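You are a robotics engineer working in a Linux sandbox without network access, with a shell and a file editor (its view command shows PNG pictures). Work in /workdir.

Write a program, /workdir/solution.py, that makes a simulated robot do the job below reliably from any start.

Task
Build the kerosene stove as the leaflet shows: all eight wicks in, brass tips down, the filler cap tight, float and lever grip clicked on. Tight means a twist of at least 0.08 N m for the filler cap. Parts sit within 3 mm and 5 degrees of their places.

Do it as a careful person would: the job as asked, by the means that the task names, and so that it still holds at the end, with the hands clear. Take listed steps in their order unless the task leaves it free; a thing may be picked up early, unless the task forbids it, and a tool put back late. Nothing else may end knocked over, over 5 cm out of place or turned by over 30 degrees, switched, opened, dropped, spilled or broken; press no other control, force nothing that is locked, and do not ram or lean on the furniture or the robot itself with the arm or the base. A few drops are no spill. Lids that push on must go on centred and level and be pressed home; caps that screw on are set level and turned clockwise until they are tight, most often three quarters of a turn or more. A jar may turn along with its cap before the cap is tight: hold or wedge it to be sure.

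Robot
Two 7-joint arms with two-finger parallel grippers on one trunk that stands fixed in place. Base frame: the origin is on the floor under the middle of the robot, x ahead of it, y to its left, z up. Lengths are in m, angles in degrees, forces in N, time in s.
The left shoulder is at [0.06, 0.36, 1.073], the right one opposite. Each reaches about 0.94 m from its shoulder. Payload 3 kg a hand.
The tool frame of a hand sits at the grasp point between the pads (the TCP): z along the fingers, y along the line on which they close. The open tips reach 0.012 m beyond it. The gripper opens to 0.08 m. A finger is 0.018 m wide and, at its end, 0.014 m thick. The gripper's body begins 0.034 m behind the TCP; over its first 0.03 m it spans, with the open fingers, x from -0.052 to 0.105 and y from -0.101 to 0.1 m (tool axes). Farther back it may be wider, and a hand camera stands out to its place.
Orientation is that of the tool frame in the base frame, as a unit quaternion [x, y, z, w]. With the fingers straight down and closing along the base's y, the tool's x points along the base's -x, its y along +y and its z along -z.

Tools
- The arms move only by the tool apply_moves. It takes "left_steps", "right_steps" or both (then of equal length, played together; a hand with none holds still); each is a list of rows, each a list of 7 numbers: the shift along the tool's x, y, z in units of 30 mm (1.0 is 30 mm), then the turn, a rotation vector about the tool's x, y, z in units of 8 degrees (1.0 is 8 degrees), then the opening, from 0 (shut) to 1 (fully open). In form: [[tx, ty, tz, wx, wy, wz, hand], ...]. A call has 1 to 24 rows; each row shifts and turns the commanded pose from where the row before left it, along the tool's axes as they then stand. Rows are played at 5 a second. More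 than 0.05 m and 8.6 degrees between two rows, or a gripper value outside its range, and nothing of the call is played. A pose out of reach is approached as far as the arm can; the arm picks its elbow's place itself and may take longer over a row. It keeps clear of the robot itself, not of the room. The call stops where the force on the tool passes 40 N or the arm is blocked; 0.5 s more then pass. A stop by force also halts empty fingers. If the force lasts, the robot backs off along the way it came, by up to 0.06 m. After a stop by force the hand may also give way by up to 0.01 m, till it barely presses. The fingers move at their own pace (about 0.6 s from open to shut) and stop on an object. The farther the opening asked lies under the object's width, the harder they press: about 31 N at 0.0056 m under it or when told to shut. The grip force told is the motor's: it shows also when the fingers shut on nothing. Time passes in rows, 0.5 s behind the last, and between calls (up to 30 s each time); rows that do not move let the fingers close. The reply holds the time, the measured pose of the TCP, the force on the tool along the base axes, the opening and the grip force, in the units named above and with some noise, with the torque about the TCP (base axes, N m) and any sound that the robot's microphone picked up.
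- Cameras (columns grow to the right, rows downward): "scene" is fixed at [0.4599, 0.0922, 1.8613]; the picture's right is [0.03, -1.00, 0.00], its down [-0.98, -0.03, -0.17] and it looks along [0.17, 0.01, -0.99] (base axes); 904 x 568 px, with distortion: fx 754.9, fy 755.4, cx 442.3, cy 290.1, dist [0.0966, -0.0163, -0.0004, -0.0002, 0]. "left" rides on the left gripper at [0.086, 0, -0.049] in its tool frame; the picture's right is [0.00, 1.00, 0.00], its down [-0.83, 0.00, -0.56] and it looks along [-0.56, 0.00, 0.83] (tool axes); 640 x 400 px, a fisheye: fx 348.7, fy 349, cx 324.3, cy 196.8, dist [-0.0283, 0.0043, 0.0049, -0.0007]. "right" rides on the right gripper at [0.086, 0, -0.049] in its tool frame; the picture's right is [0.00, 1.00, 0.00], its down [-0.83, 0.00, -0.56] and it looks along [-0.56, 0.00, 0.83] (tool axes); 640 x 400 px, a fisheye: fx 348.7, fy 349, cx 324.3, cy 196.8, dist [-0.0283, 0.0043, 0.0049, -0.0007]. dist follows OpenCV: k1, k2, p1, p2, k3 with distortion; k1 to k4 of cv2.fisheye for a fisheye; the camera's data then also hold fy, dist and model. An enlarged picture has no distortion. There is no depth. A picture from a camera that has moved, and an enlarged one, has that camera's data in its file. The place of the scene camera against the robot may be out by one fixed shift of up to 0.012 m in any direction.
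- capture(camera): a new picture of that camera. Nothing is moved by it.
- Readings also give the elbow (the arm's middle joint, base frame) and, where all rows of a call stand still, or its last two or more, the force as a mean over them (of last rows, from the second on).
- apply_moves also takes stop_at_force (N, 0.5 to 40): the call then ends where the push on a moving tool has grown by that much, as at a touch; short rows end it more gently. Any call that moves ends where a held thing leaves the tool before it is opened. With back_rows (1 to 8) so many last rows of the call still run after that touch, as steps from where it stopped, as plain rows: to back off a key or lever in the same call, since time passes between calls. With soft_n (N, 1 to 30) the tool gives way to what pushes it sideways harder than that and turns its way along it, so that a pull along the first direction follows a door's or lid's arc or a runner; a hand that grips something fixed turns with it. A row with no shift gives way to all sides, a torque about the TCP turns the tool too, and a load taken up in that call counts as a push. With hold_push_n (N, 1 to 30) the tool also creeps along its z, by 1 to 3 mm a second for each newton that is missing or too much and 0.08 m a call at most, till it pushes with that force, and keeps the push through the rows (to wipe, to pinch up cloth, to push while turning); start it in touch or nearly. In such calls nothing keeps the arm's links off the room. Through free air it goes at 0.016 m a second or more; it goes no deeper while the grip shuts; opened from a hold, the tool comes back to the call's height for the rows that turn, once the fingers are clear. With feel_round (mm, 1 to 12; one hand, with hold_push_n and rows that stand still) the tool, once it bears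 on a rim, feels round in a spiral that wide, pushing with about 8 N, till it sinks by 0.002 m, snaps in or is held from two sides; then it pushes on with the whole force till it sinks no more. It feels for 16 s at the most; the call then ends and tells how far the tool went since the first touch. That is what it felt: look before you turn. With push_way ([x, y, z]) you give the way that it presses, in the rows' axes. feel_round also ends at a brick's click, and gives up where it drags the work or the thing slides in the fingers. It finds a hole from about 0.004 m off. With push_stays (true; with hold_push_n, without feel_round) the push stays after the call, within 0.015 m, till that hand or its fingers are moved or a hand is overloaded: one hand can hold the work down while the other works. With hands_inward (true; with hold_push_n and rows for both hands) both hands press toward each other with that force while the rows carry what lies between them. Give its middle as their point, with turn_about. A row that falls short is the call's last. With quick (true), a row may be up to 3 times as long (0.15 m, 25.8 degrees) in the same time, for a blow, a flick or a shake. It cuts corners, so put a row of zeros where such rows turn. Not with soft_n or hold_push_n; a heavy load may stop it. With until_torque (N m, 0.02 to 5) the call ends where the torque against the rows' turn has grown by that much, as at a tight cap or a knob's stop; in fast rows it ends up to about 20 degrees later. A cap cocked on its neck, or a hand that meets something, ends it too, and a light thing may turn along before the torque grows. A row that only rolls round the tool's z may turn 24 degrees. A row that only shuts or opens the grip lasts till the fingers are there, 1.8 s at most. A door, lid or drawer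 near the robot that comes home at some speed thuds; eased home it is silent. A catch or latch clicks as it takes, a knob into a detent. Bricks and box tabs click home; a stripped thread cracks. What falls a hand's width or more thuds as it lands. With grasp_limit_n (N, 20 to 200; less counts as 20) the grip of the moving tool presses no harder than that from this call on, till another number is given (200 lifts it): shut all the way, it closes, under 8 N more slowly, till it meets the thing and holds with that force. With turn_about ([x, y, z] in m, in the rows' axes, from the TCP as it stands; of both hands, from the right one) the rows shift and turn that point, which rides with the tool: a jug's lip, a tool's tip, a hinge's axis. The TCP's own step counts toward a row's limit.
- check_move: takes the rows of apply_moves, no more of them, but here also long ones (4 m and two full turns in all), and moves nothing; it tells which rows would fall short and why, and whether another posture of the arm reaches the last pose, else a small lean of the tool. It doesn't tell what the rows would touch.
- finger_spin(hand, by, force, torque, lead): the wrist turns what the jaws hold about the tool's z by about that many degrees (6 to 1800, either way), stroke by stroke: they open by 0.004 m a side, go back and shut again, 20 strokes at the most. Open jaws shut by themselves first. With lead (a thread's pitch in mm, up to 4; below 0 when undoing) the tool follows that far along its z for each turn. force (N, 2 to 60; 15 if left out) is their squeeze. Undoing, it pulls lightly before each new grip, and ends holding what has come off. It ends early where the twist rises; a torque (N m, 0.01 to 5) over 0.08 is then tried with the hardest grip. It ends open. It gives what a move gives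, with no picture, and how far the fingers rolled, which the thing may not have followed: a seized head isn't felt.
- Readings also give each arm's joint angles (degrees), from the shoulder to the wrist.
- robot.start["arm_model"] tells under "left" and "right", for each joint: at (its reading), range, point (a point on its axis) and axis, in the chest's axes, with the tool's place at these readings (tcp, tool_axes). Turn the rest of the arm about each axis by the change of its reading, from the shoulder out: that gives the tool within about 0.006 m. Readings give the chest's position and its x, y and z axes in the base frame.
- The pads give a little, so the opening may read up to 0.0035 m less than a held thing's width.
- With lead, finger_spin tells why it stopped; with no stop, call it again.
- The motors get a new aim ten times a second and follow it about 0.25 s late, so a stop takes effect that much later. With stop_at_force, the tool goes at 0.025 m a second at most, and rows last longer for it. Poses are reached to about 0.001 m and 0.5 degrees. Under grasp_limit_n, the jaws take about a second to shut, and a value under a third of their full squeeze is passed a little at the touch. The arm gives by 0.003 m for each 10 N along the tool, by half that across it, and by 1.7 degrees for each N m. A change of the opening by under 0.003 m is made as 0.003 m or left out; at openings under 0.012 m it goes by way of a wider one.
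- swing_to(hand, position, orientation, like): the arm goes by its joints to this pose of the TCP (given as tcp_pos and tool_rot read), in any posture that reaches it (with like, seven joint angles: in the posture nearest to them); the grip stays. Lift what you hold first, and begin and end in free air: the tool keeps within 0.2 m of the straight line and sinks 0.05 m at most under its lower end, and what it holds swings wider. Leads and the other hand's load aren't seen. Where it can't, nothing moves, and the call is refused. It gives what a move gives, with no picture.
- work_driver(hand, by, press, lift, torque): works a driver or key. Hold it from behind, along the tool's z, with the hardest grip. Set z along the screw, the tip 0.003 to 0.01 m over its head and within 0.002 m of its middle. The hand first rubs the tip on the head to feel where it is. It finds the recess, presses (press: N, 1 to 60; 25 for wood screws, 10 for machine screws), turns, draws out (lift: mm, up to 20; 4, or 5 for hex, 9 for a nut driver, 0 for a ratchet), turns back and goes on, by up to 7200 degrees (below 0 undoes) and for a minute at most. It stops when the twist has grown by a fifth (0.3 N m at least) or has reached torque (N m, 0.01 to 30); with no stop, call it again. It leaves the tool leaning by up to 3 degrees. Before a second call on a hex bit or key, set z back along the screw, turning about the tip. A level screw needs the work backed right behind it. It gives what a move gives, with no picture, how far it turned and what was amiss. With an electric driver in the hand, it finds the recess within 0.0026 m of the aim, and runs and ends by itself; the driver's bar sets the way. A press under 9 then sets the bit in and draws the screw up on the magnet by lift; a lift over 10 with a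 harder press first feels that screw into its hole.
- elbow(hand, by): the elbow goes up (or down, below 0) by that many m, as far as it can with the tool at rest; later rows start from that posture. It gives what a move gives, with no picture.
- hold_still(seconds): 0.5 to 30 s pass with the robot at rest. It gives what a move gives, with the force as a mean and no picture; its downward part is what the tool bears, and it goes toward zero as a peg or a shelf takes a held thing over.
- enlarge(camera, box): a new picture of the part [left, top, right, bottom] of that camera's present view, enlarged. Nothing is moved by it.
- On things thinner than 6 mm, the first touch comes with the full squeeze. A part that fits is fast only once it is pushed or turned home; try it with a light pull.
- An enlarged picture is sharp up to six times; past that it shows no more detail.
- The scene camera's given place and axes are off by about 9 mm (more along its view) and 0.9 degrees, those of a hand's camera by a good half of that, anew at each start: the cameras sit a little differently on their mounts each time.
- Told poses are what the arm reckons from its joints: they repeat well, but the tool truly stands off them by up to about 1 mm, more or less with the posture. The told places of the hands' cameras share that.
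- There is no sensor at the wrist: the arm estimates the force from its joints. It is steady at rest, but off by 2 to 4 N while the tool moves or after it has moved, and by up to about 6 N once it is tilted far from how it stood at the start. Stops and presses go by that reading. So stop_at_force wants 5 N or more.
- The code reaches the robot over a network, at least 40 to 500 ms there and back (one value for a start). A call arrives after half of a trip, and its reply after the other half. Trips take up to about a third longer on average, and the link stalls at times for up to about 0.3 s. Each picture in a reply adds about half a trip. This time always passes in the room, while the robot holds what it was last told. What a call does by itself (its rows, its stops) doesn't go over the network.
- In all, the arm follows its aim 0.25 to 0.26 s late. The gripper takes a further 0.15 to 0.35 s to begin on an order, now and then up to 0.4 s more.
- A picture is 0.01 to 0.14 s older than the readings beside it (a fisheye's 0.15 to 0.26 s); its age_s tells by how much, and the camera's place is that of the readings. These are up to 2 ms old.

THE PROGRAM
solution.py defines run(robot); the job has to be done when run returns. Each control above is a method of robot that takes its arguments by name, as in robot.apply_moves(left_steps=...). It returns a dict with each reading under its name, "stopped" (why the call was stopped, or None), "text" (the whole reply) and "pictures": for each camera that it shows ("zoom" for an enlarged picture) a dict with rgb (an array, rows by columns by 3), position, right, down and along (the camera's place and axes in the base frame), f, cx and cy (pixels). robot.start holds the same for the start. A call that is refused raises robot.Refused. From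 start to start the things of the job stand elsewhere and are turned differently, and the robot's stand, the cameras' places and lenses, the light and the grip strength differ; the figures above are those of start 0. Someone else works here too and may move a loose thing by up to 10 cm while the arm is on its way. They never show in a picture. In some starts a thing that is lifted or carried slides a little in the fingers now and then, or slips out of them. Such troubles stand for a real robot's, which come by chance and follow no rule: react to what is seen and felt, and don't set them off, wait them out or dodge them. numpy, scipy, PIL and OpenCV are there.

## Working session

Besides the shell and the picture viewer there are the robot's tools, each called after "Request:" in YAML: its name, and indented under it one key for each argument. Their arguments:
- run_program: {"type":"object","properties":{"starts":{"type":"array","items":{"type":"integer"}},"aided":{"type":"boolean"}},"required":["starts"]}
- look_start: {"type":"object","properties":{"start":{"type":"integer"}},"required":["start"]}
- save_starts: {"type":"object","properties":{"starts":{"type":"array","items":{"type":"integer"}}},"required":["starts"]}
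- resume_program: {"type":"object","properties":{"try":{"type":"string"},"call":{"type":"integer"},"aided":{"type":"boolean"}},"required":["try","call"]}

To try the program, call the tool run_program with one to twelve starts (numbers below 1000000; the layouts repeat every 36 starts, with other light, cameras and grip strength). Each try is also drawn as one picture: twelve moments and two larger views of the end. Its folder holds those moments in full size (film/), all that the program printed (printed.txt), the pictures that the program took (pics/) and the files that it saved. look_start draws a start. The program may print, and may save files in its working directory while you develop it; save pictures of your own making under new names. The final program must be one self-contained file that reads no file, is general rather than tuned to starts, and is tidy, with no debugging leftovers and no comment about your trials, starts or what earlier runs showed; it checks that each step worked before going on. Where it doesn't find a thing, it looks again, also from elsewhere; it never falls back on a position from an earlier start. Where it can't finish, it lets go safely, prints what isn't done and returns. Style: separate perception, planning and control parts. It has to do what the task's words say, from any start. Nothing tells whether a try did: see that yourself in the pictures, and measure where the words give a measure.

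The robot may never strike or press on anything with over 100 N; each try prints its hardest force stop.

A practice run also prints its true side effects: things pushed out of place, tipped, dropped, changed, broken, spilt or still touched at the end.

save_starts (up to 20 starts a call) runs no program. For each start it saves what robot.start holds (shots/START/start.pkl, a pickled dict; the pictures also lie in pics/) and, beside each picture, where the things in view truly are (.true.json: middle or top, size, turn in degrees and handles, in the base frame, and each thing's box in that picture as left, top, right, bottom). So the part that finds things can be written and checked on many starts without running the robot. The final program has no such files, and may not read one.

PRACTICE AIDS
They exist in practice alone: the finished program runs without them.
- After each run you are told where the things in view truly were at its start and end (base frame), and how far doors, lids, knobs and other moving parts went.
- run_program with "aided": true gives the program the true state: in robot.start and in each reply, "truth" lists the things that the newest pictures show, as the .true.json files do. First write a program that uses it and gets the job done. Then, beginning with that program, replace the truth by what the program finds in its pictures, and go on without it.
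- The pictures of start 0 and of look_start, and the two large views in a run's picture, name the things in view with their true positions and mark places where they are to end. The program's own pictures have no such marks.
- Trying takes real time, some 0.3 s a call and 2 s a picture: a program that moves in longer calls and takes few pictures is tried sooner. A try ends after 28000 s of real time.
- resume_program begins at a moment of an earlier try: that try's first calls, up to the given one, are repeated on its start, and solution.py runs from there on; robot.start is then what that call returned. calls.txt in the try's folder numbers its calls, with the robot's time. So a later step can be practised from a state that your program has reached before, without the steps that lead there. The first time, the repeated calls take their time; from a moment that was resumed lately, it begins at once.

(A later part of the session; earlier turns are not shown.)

Request:
run_program:
  starts: [1011,1012,1013,1014,1015,1016,1017,1018,1019,1020,1021,1022]

```text
start 1011: the program ran to its end; ended at 1395 s after 979 calls; force stops 0; side effects: none; picture: runs/031_start1011/film.png
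truly, at the start (base frame, m): stove wick middle [0.571, 0.232, 0.797], turned -90.0 degrees; stove wick middle [0.609, 0.232, 0.797], turned -90.0 degrees; stove wick middle [0.571, 0.194, 0.797], turned -90.0 degrees; stove wick middle [0.609, 0.194, 0.797], turned -90.0 degrees; stove wick middle [0.571, 0.156, 0.797], turned -90.0 degrees; stove wick middle [0.609, 0.156, 0.797], turned -90.0 degrees; stove wick middle [0.571, 0.118, 0.797], turned -90.0 degrees; stove wick middle [0.609, 0.118, 0.797], turned -90.0 degrees; inner sleeve middle [0.552, -0.176, 0.796], turned 71.0 degrees; outer sleeve middle [0.787, -0.229, 0.794], turned -173.0 degrees; heat jacket middle [0.76, -0.38, 0.792], turned -90.0 degrees; flame plate middle [0.633, -0.388, 0.761], turned 69.0 degrees; pot stand middle [0.751, 0.317, 0.821], turned 7.0 degrees; filler cap middle [0.61, 0.082, 0.758], turned 78.0 degrees; oil float middle [0.591, -0.02, 0.762], turned 169.0 degrees; lever grip middle [0.528, 0.177, 0.762], turned 41.0 degrees
truly, at the end (base frame, m): stove wick middle [0.702, -0.014, 0.805], turned -48.0 degrees; stove wick middle [0.779, -0.047, 0.805], turned -99.0 degrees; stove wick middle [0.724, 0.008, 0.805], turned -91.0 degrees; stove wick middle [0.756, -0.07, 0.805], turned -91.0 degrees; stove wick middle [0.757, 0.008, 0.805], turned -31.0 degrees; stove wick middle [0.724, -0.069, 0.805], turned -91.0 degrees; stove wick middle [0.779, -0.014, 0.805], turned -91.0 degrees; stove wick middle [0.701, -0.046, 0.805], turned -60.0 degrees; inner sleeve middle [0.741, -0.031, 0.868], turned 21.0 degrees; outer sleeve middle [0.739, -0.03, 0.859], turned -173.0 degrees; heat jacket middle [0.741, -0.031, 0.85], turned -40.0 degrees; flame plate middle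 [0.741, -0.031, 0.917], turned 45.0 degrees; pot stand middle [0.74, -0.03, 0.873], turned -91.0 degrees; filler cap middle [0.656, -0.03, 0.811], turned -1.0 degrees; oil float middle [0.781, -0.104, 0.819], turned -140.0 degrees; lever grip middle [0.798, 0.068, 0.82], turned -20.0 degrees
The stove is built.

start 1012: the program ran to its end; ended at 1409 s after 1015 calls; force stops 0; side effects: none; picture: runs/031_start1012/film.png
truly, at the start (base frame, m): stove wick middle [0.471, 0.282, 0.797], turned -90.0 degrees; stove wick middle [0.509, 0.282, 0.797], turned -90.0 degrees; stove wick middle [0.471, 0.244, 0.797], turned -90.0 degrees; stove wick middle [0.509, 0.244, 0.797], turned -90.0 degrees; stove wick middle [0.471, 0.206, 0.797], turned -90.0 degrees; stove wick middle [0.509, 0.206, 0.797], turned -90.0 degrees; stove wick middle [0.471, 0.168, 0.797], turned -90.0 degrees; stove wick middle [0.509, 0.168, 0.797], turned -90.0 degrees; inner sleeve middle [0.421, -0.084, 0.796], turned -173.0 degrees; outer sleeve middle [0.67, -0.17, 0.794], turned -90.0 degrees; heat jacket middle [0.684, -0.33, 0.792], turned -94.0 degrees; flame plate middle [0.523, -0.346, 0.761], turned -17.0 degrees; pot stand middle [0.64, 0.297, 0.821], turned 6.0 degrees; filler cap middle [0.53, -0.126, 0.758], turned 103.0 degrees; oil float middle [0.498, -0.036, 0.762], turned 48.0 degrees; lever grip middle [0.439, 0.053, 0.762], turned -64.0 degrees
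truly, at the end (base frame, m): stove wick middle [0.601, 0.036, 0.805], turned -140.0 degrees; stove wick middle [0.679, 0.003, 0.805], turned -110.0 degrees; stove wick middle [0.624, 0.059, 0.805], turned -119.0 degrees; stove wick middle [0.656, -0.02, 0.805], turned -107.0 degrees; stove wick middle [0.655, 0.059, 0.805], turned -120.0 degrees; stove wick middle [0.624, -0.019, 0.805], turned -110.0 degrees; stove wick middle [0.678, 0.036, 0.805], turned -90.0 degrees; stove wick middle [0.601, 0.004, 0.805], turned -110.0 degrees; inner sleeve middle [0.64, 0.02, 0.868], turned -52.0 degrees; outer sleeve middle [0.64, 0.019, 0.859], turned -121.0 degrees; heat jacket middle [0.64, 0.019, 0.85], turned -44.0 degrees; flame plate middle [0.64, 0.02, 0.917], turned -27.0 degrees; pot stand middle [0.639, 0.019, 0.873], turned 30.0 degrees; filler cap middle [0.556, 0.02, 0.811], turned 77.0 degrees; oil float middle [0.682, -0.053, 0.819], turned -37.0 degrees; lever grip middle [0.697, 0.119, 0.82], turned -133.0 degrees
Taking stock: the float is no longer where it was
The stove is built.

start 1013: the program ran to its end; ended at 1375 s after 990 calls; force stops 0; side effects: none; picture: runs/031_start1013/film.png
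truly, at the start (base frame, m): stove wick middle [0.621, 0.332, 0.797], turned -90.0 degrees; stove wick middle [0.659, 0.332, 0.797], turned -90.0 degrees; stove wick middle [0.621, 0.294, 0.797], turned -90.0 degrees; stove wick middle [0.659, 0.294, 0.797], turned -90.0 degrees; stove wick middle [0.621, 0.256, 0.797], turned -90.0 degrees; stove wick middle [0.659, 0.256, 0.797], turned -90.0 degrees; stove wick middle [0.621, 0.218, 0.797], turned -90.0 degrees; stove wick middle [0.659, 0.218, 0.797], turned -90.0 degrees; inner sleeve middle [0.698, -0.096, 0.796], turned -176.0 degrees; outer sleeve middle [0.852, -0.143, 0.794], turned -97.0 degrees; heat jacket middle [0.81, -0.28, 0.792], turned -90.0 degrees; flame plate middle [0.606, -0.197, 0.761], turned 35.0 degrees; pot stand middle [0.786, 0.364, 0.821], turned 171.0 degrees; filler cap middle [0.567, -0.007, 0.758], turned 73.0 degrees; oil float middle [0.638, 0.037, 0.762], turned -160.0 degrees; lever grip middle [0.589, -0.102, 0.762], turned -150.0 degrees
truly, at the end (base frame, m): stove wick middle [0.751, 0.086, 0.805], turned -61.0 degrees; stove wick middle [0.829, 0.054, 0.805], turned -131.0 degrees; stove wick middle [0.774, 0.109, 0.805], turned -81.0 degrees; stove wick middle [0.805, 0.031, 0.805], turned -140.0 degrees; stove wick middle [0.806, 0.108, 0.805], turned -22.0 degrees; stove wick middle [0.774, 0.032, 0.805], turned -80.0 degrees; stove wick middle [0.829, 0.086, 0.805], turned 90.0 degrees; stove wick middle [0.751, 0.054, 0.805], turned -120.0 degrees; inner sleeve middle [0.79, 0.07, 0.868], turned -157.0 degrees; outer sleeve middle [0.789, 0.069, 0.859], turned -66.0 degrees; heat jacket middle [0.791, 0.07, 0.85], turned -29.0 degrees; flame plate middle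 [0.79, 0.07, 0.917], turned 54.0 degrees; pot stand middle [0.79, 0.069, 0.873], turned 149.0 degrees; filler cap middle [0.706, 0.07, 0.811], turned 161.0 degrees; oil float middle [0.831, -0.003, 0.819], turned -29.0 degrees; lever grip middle [0.848, 0.168, 0.82], turned -145.0 degrees
Taking stock: the float is no longer where it was
The stove is built.

start 1014: the program ran to its end; ended at 1559 s after 989 calls; force stops 0; side effects: none; picture: runs/031_start1014/film.png
truly, at the start (base frame, m): stove wick middle [0.521, 0.182, 0.797], turned -90.0 degrees; stove wick middle [0.559, 0.182, 0.797], turned -90.0 degrees; stove wick middle [0.521, 0.144, 0.797], turned -90.0 degrees; stove wick middle [0.559, 0.144, 0.797], turned -90.0 degrees; stove wick middle [0.521, 0.106, 0.797], turned -90.0 degrees; stove wick middle [0.559, 0.106, 0.797], turned -90.0 degrees; stove wick middle [0.521, 0.068, 0.797], turned -90.0 degrees; stove wick middle [0.559, 0.068, 0.797], turned -90.0 degrees; inner sleeve middle [0.597, -0.24, 0.796], turned 124.0 degrees; outer sleeve middle [0.72, -0.27, 0.794], turned -90.0 degrees; heat jacket middle [0.71, -0.43, 0.792], turned -90.0 degrees; flame plate middle [0.521, -0.439, 0.761], turned -68.0 degrees; pot stand middle [0.704, 0.205, 0.821], turned 22.0 degrees; filler cap middle [0.471, 0.152, 0.758], turned 43.0 degrees; oil float middle [0.562, -0.139, 0.762], turned 1.0 degrees; lever grip middle [0.477, -0.211, 0.762], turned 54.0 degrees
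truly, at the end (base frame, m): stove wick middle [0.651, -0.064, 0.805], turned -109.0 degrees; stove wick middle [0.728, -0.096, 0.805], turned -100.0 degrees; stove wick middle [0.674, -0.041, 0.805], turned -130.0 degrees; stove wick middle [0.705, -0.119, 0.805], turned -135.0 degrees; stove wick middle [0.706, -0.042, 0.805], turned -119.0 degrees; stove wick middle [0.673, -0.118, 0.805], turned -136.0 degrees; stove wick middle [0.729, -0.064, 0.805], turned -80.0 degrees; stove wick middle [0.651, -0.097, 0.805], turned -120.0 degrees; inner sleeve middle [0.69, -0.081, 0.868], turned 165.0 degrees; outer sleeve middle [0.689, -0.08, 0.859], turned -94.0 degrees; heat jacket middle [0.69, -0.08, 0.85], turned -90.0 degrees; flame plate middle [0.69, -0.081, 0.917], turned -67.0 degrees; pot stand middle [0.689, -0.08, 0.873], turned 30.0 degrees; filler cap middle [0.606, -0.08, 0.811], turned 33.0 degrees; oil float middle [0.732, -0.153, 0.819], turned -61.0 degrees; lever grip middle [0.747, 0.019, 0.82], turned 143.0 degrees
The stove is built.

start 1015: the program ran to its end; ended at 1076 s after 886 calls; force stops 0; side effects: none; picture: runs/031_start1015/film.png
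truly, at the start (base frame, m): stove wick middle [0.521, 0.132, 0.797], turned -90.0 degrees; stove wick middle [0.559, 0.132, 0.797], turned -90.0 degrees; stove wick middle [0.521, 0.094, 0.797], turned -90.0 degrees; stove wick middle [0.559, 0.094, 0.797], turned -90.0 degrees; stove wick middle [0.521, 0.056, 0.797], turned -90.0 degrees; stove wick middle [0.559, 0.056, 0.797], turned -90.0 degrees; stove wick middle [0.521, 0.018, 0.797], turned -90.0 degrees; stove wick middle [0.559, 0.018, 0.797], turned -90.0 degrees; inner sleeve middle [0.609, -0.316, 0.796], turned 116.0 degrees; outer sleeve middle [0.72, -0.32, 0.794], turned -90.0 degrees; heat jacket middle [0.721, -0.491, 0.792], turned 77.0 degrees; flame plate middle [0.567, -0.476, 0.761], turned 73.0 degrees; pot stand middle [0.703, 0.135, 0.821], turned -90.0 degrees; filler cap middle [0.47, -0.368, 0.758], turned -149.0 degrees; oil float middle [0.54, -0.21, 0.765], turned -90.0 degrees; lever grip middle [0.54, -0.26, 0.762], turned 86.0 degrees
truly, at the end (base frame, m): stove wick middle [0.65, -0.114, 0.805], turned -130.0 degrees; stove wick middle [0.729, -0.146, 0.805], turned -101.0 degrees; stove wick middle [0.674, -0.092, 0.805], turned -131.0 degrees; stove wick middle [0.706, -0.169, 0.805], turned -100.0 degrees; stove wick middle [0.706, -0.091, 0.805], turned -131.0 degrees; stove wick middle [0.674, -0.169, 0.805], turned -133.0 degrees; stove wick middle [0.728, -0.114, 0.805], turned -137.0 degrees; stove wick middle [0.651, -0.146, 0.805], turned -121.0 degrees; inner sleeve middle [0.69, -0.131, 0.868], turned 156.0 degrees; outer sleeve middle [0.69, -0.13, 0.859], turned -61.0 degrees; heat jacket middle [0.689, -0.13, 0.85], turned 76.0 degrees; flame plate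 middle [0.69, -0.13, 0.917], turned 104.0 degrees; pot stand middle [0.69, -0.13, 0.873], turned -90.0 degrees; filler cap middle [0.606, -0.13, 0.811], turned -120.0 degrees; oil float middle [0.732, -0.203, 0.819], turned -131.0 degrees; lever grip middle [0.747, -0.032, 0.82], turned 106.0 degrees
The stove is built.

start 1016: the program ran to its end; ended at 3163 s after 2254 calls; force stops 0; side effects: none; picture: runs/031_start1016/film.png
truly, at the start (base frame, m): stove wick middle [0.621, 0.232, 0.797], turned -90.0 degrees; stove wick middle [0.659, 0.232, 0.797], turned -90.0 degrees; stove wick middle [0.621, 0.194, 0.797], turned -90.0 degrees; stove wick middle [0.659, 0.194, 0.797], turned -90.0 degrees; stove wick middle [0.621, 0.156, 0.797], turned -90.0 degrees; stove wick middle [0.659, 0.156, 0.797], turned -90.0 degrees; stove wick middle [0.621, 0.118, 0.797], turned -90.0 degrees; stove wick middle [0.659, 0.118, 0.797], turned -90.0 degrees; inner sleeve middle [0.613, -0.24, 0.796], turned 84.0 degrees; outer sleeve middle [0.82, -0.22, 0.794], turned -90.0 degrees; heat jacket middle [0.777, -0.431, 0.792], turned -142.0 degrees; flame plate middle [0.589, -0.366, 0.761], turned -67.0 degrees; pot stand middle [0.776, 0.319, 0.821], turned -5.0 degrees; filler cap middle [0.64, 0.271, 0.758], turned -69.0 degrees; oil float middle [0.64, -0.11, 0.765], turned -90.0 degrees; lever grip middle [0.581, -0.12, 0.762], turned 102.0 degrees
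truly, at the end (base frame, m): stove wick middle [0.751, -0.013, 0.805], turned -41.0 degrees; stove wick middle [0.828, -0.046, 0.805], turned -111.0 degrees; stove wick middle [0.774, 0.01, 0.805], turned -101.0 degrees; stove wick middle [0.805, -0.068, 0.805], turned -127.0 degrees; stove wick middle [0.805, 0.009, 0.805], turned -172.0 degrees; stove wick middle [0.772, -0.068, 0.805], turned -110.0 degrees; stove wick middle [0.828, -0.014, 0.805], turned -81.0 degrees; stove wick middle [0.75, -0.044, 0.805], turned -101.0 degrees; inner sleeve middle [0.613, -0.24, 0.796], turned 84.0 degrees; outer sleeve middle [0.82, -0.22, 0.794], turned -90.0 degrees; heat jacket middle [0.777, -0.431, 0.792], turned -142.0 degrees; flame plate middle [0.589, -0.366, 0.761], turned -67.0 degrees; pot stand middle [0.617, 0.433, 0.814], turned 0.0 degrees; filler cap middle [0.705, -0.027, 0.811], turned 61.0 degrees; oil float middle [0.83, -0.102, 0.819], turned -136.0 degrees; lever grip middle [0.848, 0.069, 0.82], turned 106.0 degrees
Taking stock: the wick is not on its seat
Taking stock: not to be seen: wick
Taking stock: the wick is no longer where it was
Taking stock: not to be seen: wick
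Taking stock: the wick is no longer where it was
Taking stock: there is no way to take the wick to its place
Taking stock: the wick is no longer where it was
Taking stock: the wick is no longer where it was
Taking stock: not to be seen: wick
Taking stock: not to be seen: wick
Taking stock: not to be seen: wick
Planning anew: the wick has shifted
Taking stock: the wick is no longer where it was
Taking stock: the wick is no longer where it was
Not done: wick, inner sleeve, outer sleeve, heat jacket, flame plate, pot stand

start 1017: the program ran to its end; ended at 1300 s after 900 calls; force stops 0; side effects: none; picture: runs/031_start1017/film.png
truly, at the start (base frame, m): stove wick middle [0.621, 0.332, 0.797], turned -90.0 degrees; stove wick middle [0.659, 0.332, 0.797], turned -90.0 degrees; stove wick middle [0.621, 0.294, 0.797], turned -90.0 degrees; stove wick middle [0.659, 0.294, 0.797], turned -90.0 degrees; stove wick middle [0.621, 0.256, 0.797], turned -90.0 degrees; stove wick middle [0.659, 0.256, 0.797], turned -90.0 degrees; stove wick middle [0.621, 0.218, 0.797], turned -90.0 degrees; stove wick middle [0.659, 0.218, 0.797], turned -90.0 degrees; inner sleeve middle [0.613, -0.082, 0.796], turned -45.0 degrees; outer sleeve middle [0.82, -0.12, 0.794], turned -90.0 degrees; heat jacket middle [0.826, -0.302, 0.792], turned 27.0 degrees; flame plate middle [0.645, -0.276, 0.761], turned -25.0 degrees; pot stand middle [0.803, 0.335, 0.821], turned -90.0 degrees; filler cap middle [0.586, 0.107, 0.758], turned 87.0 degrees; oil float middle [0.64, -0.01, 0.765], turned -90.0 degrees; lever grip middle [0.571, 0.221, 0.762], turned 54.0 degrees
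truly, at the end (base frame, m): stove wick middle [0.751, 0.088, 0.805], turned -151.0 degrees; stove wick middle [0.829, 0.054, 0.805], turned -132.0 degrees; stove wick middle [0.774, 0.11, 0.805], turned -151.0 degrees; stove wick middle [0.806, 0.032, 0.805], turned -130.0 degrees; stove wick middle [0.806, 0.109, 0.805], turned -98.0 degrees; stove wick middle [0.773, 0.032, 0.805], turned -162.0 degrees; stove wick middle [0.83, 0.087, 0.805], turned -141.0 degrees; stove wick middle [0.751, 0.056, 0.805], turned -140.0 degrees; inner sleeve middle [0.79, 0.071, 0.868], turned -16.0 degrees; outer sleeve middle [0.79, 0.07, 0.859], turned -91.0 degrees; heat jacket middle [0.79, 0.072, 0.85], turned 26.0 degrees; flame plate middle [0.79, 0.071, 0.917], turned 94.0 degrees; pot stand middle [0.79, 0.071, 0.873], turned -91.0 degrees; filler cap middle [0.706, 0.072, 0.811], turned 56.0 degrees; oil float middle [0.831, -0.002, 0.819], turned 49.0 degrees; lever grip middle [0.848, 0.169, 0.82], turned 74.0 degrees
Planning anew: the wick has shifted
Planning anew: the wick has shifted
Planning anew: the wick has shifted
Taking stock: the inner sleeve is no longer where it was
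The stove is built.

start 1018: the program ran to its end; ended at 1602 s after 936 calls; force stops 0; side effects: none; picture: runs/031_start1018/film.png
truly, at the start (base frame, m): stove wick middle [0.521, 0.232, 0.797], turned -90.0 degrees; stove wick middle [0.559, 0.232, 0.797], turned -90.0 degrees; stove wick middle [0.521, 0.194, 0.797], turned -90.0 degrees; stove wick middle [0.559, 0.194, 0.797], turned -90.0 degrees; stove wick middle [0.521, 0.156, 0.797], turned -90.0 degrees; stove wick middle [0.559, 0.156, 0.797], turned -90.0 degrees; stove wick middle [0.521, 0.118, 0.797], turned -90.0 degrees; stove wick middle [0.559, 0.118, 0.797], turned -90.0 degrees; inner sleeve middle [0.503, -0.272, 0.796], turned -86.0 degrees; outer sleeve middle [0.72, -0.22, 0.794], turned -90.0 degrees; heat jacket middle [0.658, -0.4, 0.792], turned -176.0 degrees; flame plate middle [0.512, -0.374, 0.761], turned 55.0 degrees; pot stand middle [0.742, 0.314, 0.817], turned 145.0 degrees; filler cap middle [0.524, -0.094, 0.758], turned -19.0 degrees; oil float middle [0.554, 0.033, 0.762], turned 12.0 degrees; lever grip middle [0.566, 0.297, 0.762], turned -70.0 degrees
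truly, at the end (base frame, m): stove wick middle [0.651, -0.013, 0.805], turned -130.0 degrees; stove wick middle [0.728, -0.045, 0.805], turned -103.0 degrees; stove wick middle [0.674, 0.01, 0.805], turned -90.0 degrees; stove wick middle [0.705, -0.068, 0.805], turned -90.0 degrees; stove wick middle [0.706, 0.009, 0.805], turned -90.0 degrees; stove wick middle [0.674, -0.068, 0.805], turned -90.0 degrees; stove wick middle [0.728, -0.014, 0.805], turned -79.0 degrees; stove wick middle [0.651, -0.046, 0.805], turned -90.0 degrees; inner sleeve middle [0.69, -0.03, 0.868], turned -47.0 degrees; outer sleeve middle [0.69, -0.03, 0.859], turned -60.0 degrees; heat jacket middle [0.69, -0.03, 0.85], turned -118.0 degrees; flame plate middle [0.689, -0.03, 0.917], turned 124.0 degrees; pot stand middle [0.689, -0.03, 0.873], turned 149.0 degrees; filler cap middle [0.606, -0.029, 0.811], turned -40.0 degrees; oil float middle [0.731, -0.103, 0.819], turned -161.0 degrees; lever grip middle [0.747, 0.069, 0.82], turned -66.0 degrees
Planning anew: the float has shifted
The stove is built.

start 1019: the program ran to its end; ended at 1296 s after 980 calls; force stops 0; side effects: none; picture: runs/031_start1019/film.png
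truly, at the start (base frame, m): stove wick middle [0.471, 0.282, 0.797], turned -90.0 degrees; stove wick middle [0.509, 0.282, 0.797], turned -90.0 degrees; stove wick middle [0.471, 0.244, 0.797], turned -90.0 degrees; stove wick middle [0.509, 0.244, 0.797], turned -90.0 degrees; stove wick middle [0.471, 0.206, 0.797], turned -90.0 degrees; stove wick middle [0.509, 0.206, 0.797], turned -90.0 degrees; stove wick middle [0.471, 0.168, 0.797], turned -90.0 degrees; stove wick middle [0.509, 0.168, 0.797], turned -90.0 degrees; inner sleeve middle [0.54, -0.143, 0.796], turned -124.0 degrees; outer sleeve middle [0.67, -0.17, 0.794], turned -90.0 degrees; heat jacket middle [0.66, -0.33, 0.792], turned -90.0 degrees; flame plate middle [0.481, -0.339, 0.761], turned -111.0 degrees; pot stand middle [0.653, 0.285, 0.821], turned -90.0 degrees; filler cap middle [0.527, 0.348, 0.758], turned 102.0 degrees; oil float middle [0.505, 0.12, 0.762], turned 38.0 degrees; lever grip middle [0.448, -0.179, 0.762], turned -125.0 degrees
truly, at the end (base frame, m): stove wick middle [0.601, 0.036, 0.805], turned -141.0 degrees; stove wick middle [0.678, 0.004, 0.805], turned -111.0 degrees; stove wick middle [0.624, 0.059, 0.805], turned -121.0 degrees; stove wick middle [0.656, -0.019, 0.805], turned -105.0 degrees; stove wick middle [0.655, 0.059, 0.805], turned -121.0 degrees; stove wick middle [0.623, -0.019, 0.805], turned -90.0 degrees; stove wick middle [0.678, 0.036, 0.805], turned -91.0 degrees; stove wick middle [0.6, 0.004, 0.805], turned -91.0 degrees; inner sleeve middle [0.639, 0.02, 0.868], turned -91.0 degrees; outer sleeve middle [0.639, 0.021, 0.859], turned -91.0 degrees; heat jacket middle [0.639, 0.02, 0.85], turned -91.0 degrees; flame plate middle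 [0.639, 0.02, 0.917], turned -31.0 degrees; pot stand middle [0.639, 0.021, 0.873], turned -90.0 degrees; filler cap middle [0.555, 0.021, 0.811], turned -178.0 degrees; oil float middle [0.681, -0.053, 0.819], turned -84.0 degrees; lever grip middle [0.697, 0.118, 0.82], turned -10.0 degrees
Taking stock: the hand met something on its way down to the lever grip
The stove is built.

start 1020: the program ran to its end; ended at 1183 s after 893 calls; force stops 0; side effects: none; picture: runs/031_start1020/film.png
truly, at the start (base frame, m): stove wick middle [0.671, 0.282, 0.797], turned -90.0 degrees; stove wick middle [0.709, 0.282, 0.797], turned -90.0 degrees; stove wick middle [0.671, 0.244, 0.797], turned -90.0 degrees; stove wick middle [0.709, 0.244, 0.797], turned -90.0 degrees; stove wick middle [0.671, 0.206, 0.797], turned -90.0 degrees; stove wick middle [0.709, 0.206, 0.797], turned -90.0 degrees; stove wick middle [0.671, 0.168, 0.797], turned -90.0 degrees; stove wick middle [0.709, 0.168, 0.797], turned -90.0 degrees; inner sleeve middle [0.631, -0.223, 0.796], turned 3.0 degrees; outer sleeve middle [0.87, -0.17, 0.794], turned -90.0 degrees; heat jacket middle [0.86, -0.33, 0.792], turned -90.0 degrees; flame plate middle [0.733, -0.317, 0.761], turned -104.0 degrees; pot stand middle [0.835, 0.359, 0.821], turned 94.0 degrees; filler cap middle [0.604, 0.038, 0.753], turned -98.0 degrees; oil float middle [0.689, -0.088, 0.762], turned 45.0 degrees; lever grip middle [0.72, -0.131, 0.762], turned 114.0 degrees
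truly, at the end (base frame, m): stove wick middle [0.801, 0.036, 0.805], turned -171.0 degrees; stove wick middle [0.879, 0.004, 0.805], turned -171.0 degrees; stove wick middle [0.823, 0.059, 0.805], turned -160.0 degrees; stove wick middle [0.856, -0.019, 0.805], turned 159.0 degrees; stove wick middle [0.856, 0.058, 0.805], turned -150.0 degrees; stove wick middle [0.823, -0.018, 0.805], turned -140.0 degrees; stove wick middle [0.878, 0.036, 0.805], turned 170.0 degrees; stove wick middle [0.801, 0.004, 0.805], turned -151.0 degrees; inner sleeve middle [0.839, 0.02, 0.868], turned 13.0 degrees; outer sleeve middle [0.84, 0.02, 0.859], turned -102.0 degrees; heat jacket middle [0.839, 0.021, 0.85], turned -81.0 degrees; flame plate middle [0.84, 0.019, 0.917], turned 16.0 degrees; pot stand middle [0.839, 0.02, 0.873], turned 30.0 degrees; filler cap middle [0.756, 0.02, 0.811], turned 62.0 degrees; oil float middle [0.881, -0.053, 0.819], turned -139.0 degrees; lever grip middle [0.897, 0.119, 0.82], turned 88.0 degrees
The stove is built.

start 1021: the program ran to its end; ended at 1238 s after 963 calls; force stops 0; side effects: none; picture: runs/031_start1021/film.png
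truly, at the start (base frame, m): stove wick middle [0.471, 0.232, 0.797], turned -90.0 degrees; stove wick middle [0.509, 0.232, 0.797], turned -90.0 degrees; stove wick middle [0.471, 0.194, 0.797], turned -90.0 degrees; stove wick middle [0.509, 0.194, 0.797], turned -90.0 degrees; stove wick middle [0.471, 0.156, 0.797], turned -90.0 degrees; stove wick middle [0.509, 0.156, 0.797], turned -90.0 degrees; stove wick middle [0.471, 0.118, 0.797], turned -90.0 degrees; stove wick middle [0.509, 0.118, 0.797], turned -90.0 degrees; inner sleeve middle [0.481, -0.195, 0.796], turned 110.0 degrees; outer sleeve middle [0.67, -0.22, 0.794], turned -90.0 degrees; heat jacket middle [0.66, -0.38, 0.792], turned -90.0 degrees; flame plate middle [0.454, -0.358, 0.761], turned -118.0 degrees; pot stand middle [0.685, 0.302, 0.821], turned -41.0 degrees; filler cap middle [0.409, 0.263, 0.755], turned -131.0 degrees; oil float middle [0.491, -0.126, 0.762], turned 141.0 degrees; lever grip middle [0.418, 0.203, 0.762], turned -29.0 degrees
truly, at the end (base frame, m): stove wick middle [0.602, -0.015, 0.805], turned -131.0 degrees; stove wick middle [0.68, -0.046, 0.805], turned -143.0 degrees; stove wick middle [0.625, 0.007, 0.805], turned -105.0 degrees; stove wick middle [0.658, -0.069, 0.805], turned -138.0 degrees; stove wick middle [0.656, 0.008, 0.805], turned -99.0 degrees; stove wick middle [0.625, -0.07, 0.805], turned -98.0 degrees; stove wick middle [0.679, -0.015, 0.805], turned -89.0 degrees; stove wick middle [0.602, -0.047, 0.805], turned -99.0 degrees; inner sleeve middle [0.641, -0.031, 0.868], turned 152.0 degrees; outer sleeve middle [0.64, -0.031, 0.859], turned -49.0 degrees; heat jacket middle [0.641, -0.03, 0.85], turned -89.0 degrees; flame plate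 middle [0.641, -0.031, 0.917], turned -38.0 degrees; pot stand middle [0.641, -0.03, 0.873], turned -89.0 degrees; filler cap middle [0.557, -0.032, 0.811], turned 42.0 degrees; oil float middle [0.684, -0.103, 0.819], turned -60.0 degrees; lever grip middle [0.697, 0.068, 0.82], turned -78.0 degrees
Taking stock: the pot stand has slipped out of the fingers
The stove is built.

start 1022: the program ran to its end; ended at 1336 s after 953 calls; force stops 0; side effects: none; picture: runs/031_start1022/film.png
truly, at the start (base frame, m): stove wick middle [0.571, 0.232, 0.797], turned -90.0 degrees; stove wick middle [0.609, 0.232, 0.797], turned -90.0 degrees; stove wick middle [0.571, 0.194, 0.797], turned -90.0 degrees; stove wick middle [0.609, 0.194, 0.797], turned -90.0 degrees; stove wick middle [0.571, 0.156, 0.797], turned -90.0 degrees; stove wick middle [0.609, 0.156, 0.797], turned -90.0 degrees; stove wick middle [0.571, 0.118, 0.797], turned -90.0 degrees; stove wick middle [0.609, 0.118, 0.797], turned -90.0 degrees; inner sleeve middle [0.529, -0.22, 0.796], turned -122.0 degrees; outer sleeve middle [0.767, -0.203, 0.794], turned 84.0 degrees; heat jacket middle [0.754, -0.362, 0.792], turned 85.0 degrees; flame plate middle [0.549, -0.342, 0.761], turned 25.0 degrees; pot stand middle [0.783, 0.327, 0.821], turned -131.0 degrees; filler cap middle [0.704, 0.114, 0.758], turned -6.0 degrees; oil float middle [0.593, -0.131, 0.762], turned 46.0 degrees; lever grip middle [0.623, 0.311, 0.762], turned -173.0 degrees
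truly, at the end (base frame, m): stove wick middle [0.701, -0.013, 0.805], turned -140.0 degrees; stove wick middle [0.779, -0.046, 0.805], turned -101.0 degrees; stove wick middle [0.725, 0.01, 0.805], turned -110.0 degrees; stove wick middle [0.756, -0.068, 0.805], turned -134.0 degrees; stove wick middle [0.756, 0.009, 0.805], turned -176.0 degrees; stove wick middle [0.724, -0.068, 0.805], turned -90.0 degrees; stove wick middle [0.779, -0.013, 0.805], turned -101.0 degrees; stove wick middle [0.701, -0.045, 0.805], turned -91.0 degrees; inner sleeve middle [0.74, -0.029, 0.868], turned -62.0 degrees; outer sleeve middle [0.741, -0.03, 0.859], turned 84.0 degrees; heat jacket middle [0.74, -0.031, 0.85], turned 125.0 degrees; flame plate middle [0.74, -0.029, 0.917], turned 90.0 degrees; pot stand middle [0.74, -0.029, 0.873], turned 150.0 degrees; filler cap middle [0.656, -0.029, 0.811], turned 49.0 degrees; oil float middle [0.782, -0.103, 0.819], turned -109.0 degrees; lever grip middle [0.798, 0.069, 0.82], turned -144.0 degrees
The stove is built.
```

```bash
cd /workdir && cp -r src tmp/src_031 && cp solution.py tmp/solution_031.py; ls runs/031_start1016 ; ls runs/031_start1016/pics | wc -l; ls runs/031_start1016/pics | head -8; cat runs/031_start1016/printed.txt | head -3; awk '{print $4}' runs/031_start1016/calls.txt | sed -n 1,1100p | uniq -c | awk '{printf "%s%s ", substr($2,1,1), $1}' | cut -c1-3000; du -sh runs; df -h . | tail -1
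```

```text
calls.txt
film
film.png
pics
printed.txt
solution.py
1086
000_left.json
000_left.png
000_right.json
000_right.png
000_scene.json
000_scene.png
007_zoom.json
007_zoom.png
Taking stock: the wick is not on its seat
Taking stock: not to be seen: wick
Taking stock: the wick is no longer where it was
a1 s1 c1 a1 h1 e2 a1 c1 a1 h1 e2 c1 a1 h1 e1 c1 a1 h1 e1 a2 c1 a1 h1 e2 c1 a1 h1 e1 c1 a1 h1 e1 c1 a1 h1 e3 c1 a1 h1 e2 a1 s1 c1 a1 h1 e3 c1 a1 h1 e2 c1 a2 h1 e1 a2 c1 a1 h1 e1 c1 a3 h1 e1 c1 a3 h1 e1 c1 a3 h1 e1 c1 a3 h1 e1 c1 a3 h1 e1 a1 c1 a2 h1 e1 c1 a3 h1 e1 a3 c1 a2 h1 e1 a6 c1 a3 h1 e2 h1 e2 a4 h1 a9 h1 e4 a4 c1 a2 h1 e1 a6 c1 a3 h1 e2 h1 e2 a4 h1 a9 h1 e4 a2 s1 a2 c1 a1 h1 e1 a6 c1 a3 h1 e1 h1 e2 a5 c1 a2 h1 e1 c1 a1 h1 e1 a1 c1 a2 h1 e1 a6 c1 a4 h1 e4 a6 h1 e4 a1 c1 a32 h1 e4 a1 c1 a32 h1 e4 a1 c1 a32 h1 e4 a1 c1 a32 h1 e4 a1 c1 a32 h1 e4 a2 s1 a2 c1 a1 h1 e1 a6 c1 a3 h1 e2 h1 e2 a6 h1 e4 a3 c1 a1 h1 e1 a6 c1 a3 h1 e2 h1 e2 a6 h1 e4 a3 c1 a1 h1 e1 a6 c1 a3 h1 e2 h1 e2 a6 h1 e4 a3 c1 a1 h1 e3 c1 a1 h1 e2 a1 c1 a1 h1 e3 c1 a1 h1 e2 a1 c1 a1 h1 e3 c1 a1 h1 e2 a1 c1 a1 h1 e3 c1 a1 h1 e2 a1 c1 a2 h1 e1 c1 a3 h1 e1 c1 a3 h1 e1 a2 c1 a1 h1 e1 c1 a2 h1 e1 c1 a1 h1 e1 a1 s1 c1 a2 h1 e1 c1 a4 h1 e1 c1 a2 h1 e1 a1 c1 a1 h1 e1 c1 a1 h1 e1 c1 a2 h1 e1 a3 s1 c1 a1 h1 e3 c1 a1 h1 e2 a1 c1 a1 h1 e3 c1 a1 h1 e2 a1 c1 a1 h1 e3 c1 a1 h1 e2 a1 c1 a1 h1 e3 c1 a1 h1 e2 c1 a1 h1 e1 c1 a1 h1 e1 c1 a2 h1 e1 a1 c1 a2 h1 e1 a3 c1 a1 h1 e3 c1 a1 h1 e2 a1 c1 a1 h1 e3 c1 a1 h1 e2 c1 a1 h1 e1 c1 a1 h1 e1 a1 c1 a1 h1 e1 c1 a3 h1 e1 c1 a3 h1 e1 c1 a3 h1 e1 c1 a3 h1 e1 c1 a3 h1 e1 c1 a3 h1 e1 c1 a3 h1 e1 c1 a3 h1 e1 c1 a3 h1 e1 c1 a2 h1 e3 c1 a1 h1 e2 a1 c1 a1 h1 e3 c1 a1 h1 e2 c1 a1 h1 e1 c1 a1 h1 e1 c1 a2 h1 e1 a1 s1 c1 a2 h1 e1 c1 a3 h1 e1 c1 a3 h1 e1 c1 a3 h1 e1 c1 a3 h1 e1 c1 a3 h1 e1 c1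 a3 h1 e1 a1 c1 a1 h1 e1 c1 a1 h1 e1 a2 c1 a1 h1 e3 c1 a1 h1 e2 a1 c1 a1 h1 e3 c1 a1 h1 e2 c1 a1 h1 e1 c1 a1 h1 e1 c1 a1 h1 e1 a1 s1 c1 a2 h1 e1 c1 a3 h1 e1 c1 a3 h1 e1 c1 a3 h1 e1 c1 a3 h1 e1 c1 a3 h1 e1 a1 c1 a2 h1 e1 a1 c1 a1 h1 e3 c1 a1 h1 e2 a1 s1 a1 c1 a1 h1 e3 c1 a1 h1 e2 c1 a1 h1 e1 c1 a1 h1 e1 c1 a1 h1 e1 a1 s1 c1 a1 h1 e1 c1 a2 h1 e1 c1 a3 h1 e1 c1 a3 h1 e1 c1 a3 h1 e1 c1 a3 h1 e1 c1 a3 h1 e1 c1 a2 
17G	runs
/dev/vda        252G   19G   63G  23% /
```

```bash
cd /workdir && awk '{print $1, $4}' runs/031_start1016/calls.txt | awk '{ if ($2=="enlarge") {c++; l=l" "$1} else { if (c==4) print l; c=0; l="" } }' | head -14; cat mont.py | head -20
```

```text
 153 154 155 156
 197 198 199 200
 257 258 259 260
 268 269 270 271
 307 308 309 310
 346 347 348 349
 385 386 387 388
 424 425 426 427
 463 464 465 466
 499 500 501 502
 533 534 535 536
 567 568 569 570
 1140 1141 1142 1143
 1174 1175 1176 1177
import sys,numpy as np,cv2
from PIL import Image
def mont(files,out,cols=2,h=None):
    ims=[np.array(Image.open(f).convert('RGB')) if isinstance(f,str) else f for f in files]
    if h: ims=[cv2.resize(i,(int(i.shape[1]*h/i.shape[0]),h),interpolation=cv2.INTER_AREA) for i in ims]
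    H=max(i.shape[0] for i in ims); W=max(i.shape[1] for i in ims)
    rows=(len(ims)+cols-1)//cols
    M=np.zeros((rows*H,cols*W,3),np.uint8)
    for k,i in enumerate(ims): M[k//cols*H:k//cols*H+i.shape[0],k%cols*W:k%cols*W+i.shape[1]]=i
    Image.fromarray(M).save(out)
if __name__=='__main__':
    a=sys.argv; mont(a[3:],'/workdir/tmp/m.png',int(a[1]),int(a[2]) or None)
```

```bash
cd /workdir && p=runs/031_start1016/pics && python mont.py 4 400 $p/533_zoom.png $p/534_zoom.png $p/535_zoom.png $p/536_zoom.png $p/567_zoom.png $p/568_zoom.png $p/569_zoom.png $p/570_zoom.png
```

```text
Traceback (most recent call last):
  File "/workdir/mont.py", line 12, in <module>
    a=sys.argv; mont(a[3:],'/workdir/tmp/m.png',int(a[1]),int(a[2]) or None)
                ~~~~^^^^^^^^^^^^^^^^^^^^^^^^^^^^^^^^^^^^^^^^^^^^^^^^^^^^^^^^
  File "/workdir/mont.py", line 4, in mont
    ims=[np.array(Image.open(f).convert('RGB')) if isinstance(f,str) else f for f in files]
                  ~~~~~~~~~~^^^
FileNotFoundError: [Errno 2] No such file or directory: 'runs/031_start1016/pics/533_zoom.png'
```

View /workdir/tmp/m.png

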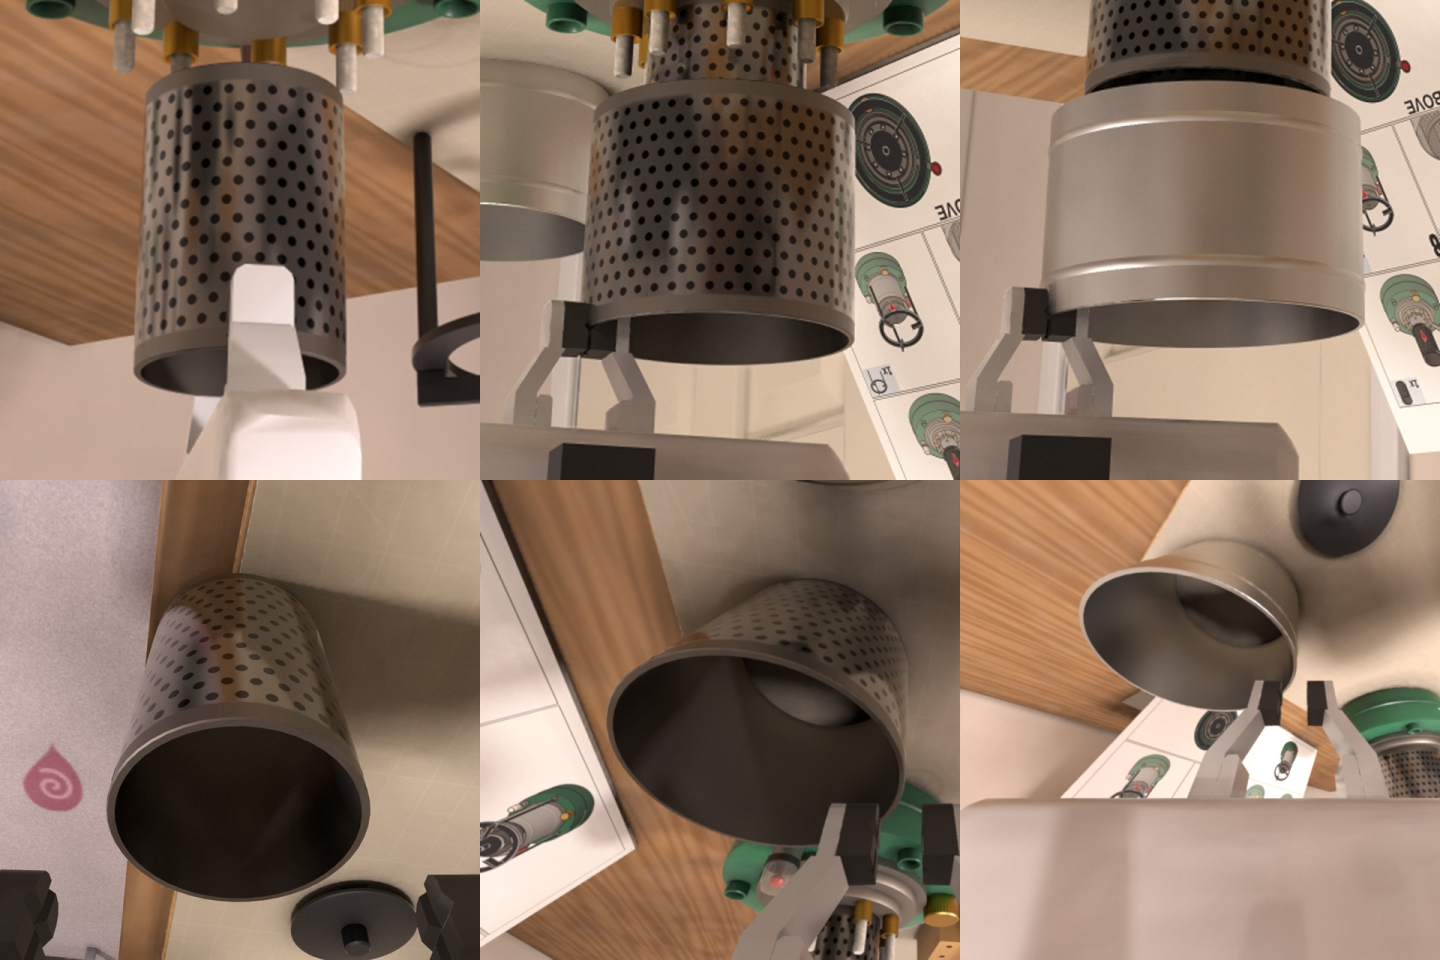

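```bash
cd /workdir && p=runs/031_start1016/pics && ls $p | grep png | sed 's/_zoom.png//' | sort -n | tr '\n' ' ' | cut -c1-900; echo; sed -n '1,12p;565,572p' runs/031_start1016/calls.txt
```

```text
000_left.png 000_right.png 000_scene.png 007 008 014 015 020 025 032 033 038 043 047 048 049 054 055 063 064 065 069 070 077 085 092 100 107 114 121 128 135 145 158 159 161 162 179 180 181 182 192 205 206 208 209 226 227 228 229 239 252 254 255 266 270 277 291 292 293 294 302 303 304 305 343 344 345 346 384 385 386 387 425 426 427 428 465 466 467 468 506 507 508 509 518 531 532 534 535 543 544 545 546 553 566 567 569 570 578 579 580 581 588 601 602 604 605 613 614 615 616 624 625 626 630 631 636 637 638 642 643 648 649 650 654 655 660 661 662 667 668 674 680 686 693 698 702 709 717 722 727 731 736 744 745 746 751 752 757 758 759 763 764 769 770 771 775 776 781 782 783 787 788 793 797 802 808 815 816 817 821 822 828 829 830 834 835 839 843 848 854 860 867 873 879 885 891 897 903 908 909 910 915 916 921 922 923 927 928 932 936 941 948 955 961 967 973 979 985 990 994 1001 1002 1003 1007 100

1 2.6 s apply_moves
2 4.5 s swing_to
3 4.6 s check_move
4 6.3 s apply_moves
5 7.3 s hold_still
6 7.4 s enlarge
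7 7.5 s enlarge
8 8.7 s apply_moves
9 9.0 s check_move
10 12.9 s apply_moves
11 14.0 s hold_still
12 14.0 s enlarge
565 743.0 s apply_moves
566 744.1 s hold_still
567 744.1 s enlarge
568 744.4 s enlarge
569 744.5 s enlarge
570 744.7 s enlarge
571 748.9 s apply_moves
572 753.5 s apply_moves
```

```bash
cd /workdir && p=runs/031_start1016/pics && python mont.py 4 400 $p/578_zoom.png $p/579_zoom.png $p/580_zoom.png $p/581_zoom.png $p/613_zoom.png $p/614_zoom.png $p/615_zoom.png $p/616_zoom.png
```

```text
(no output)
```

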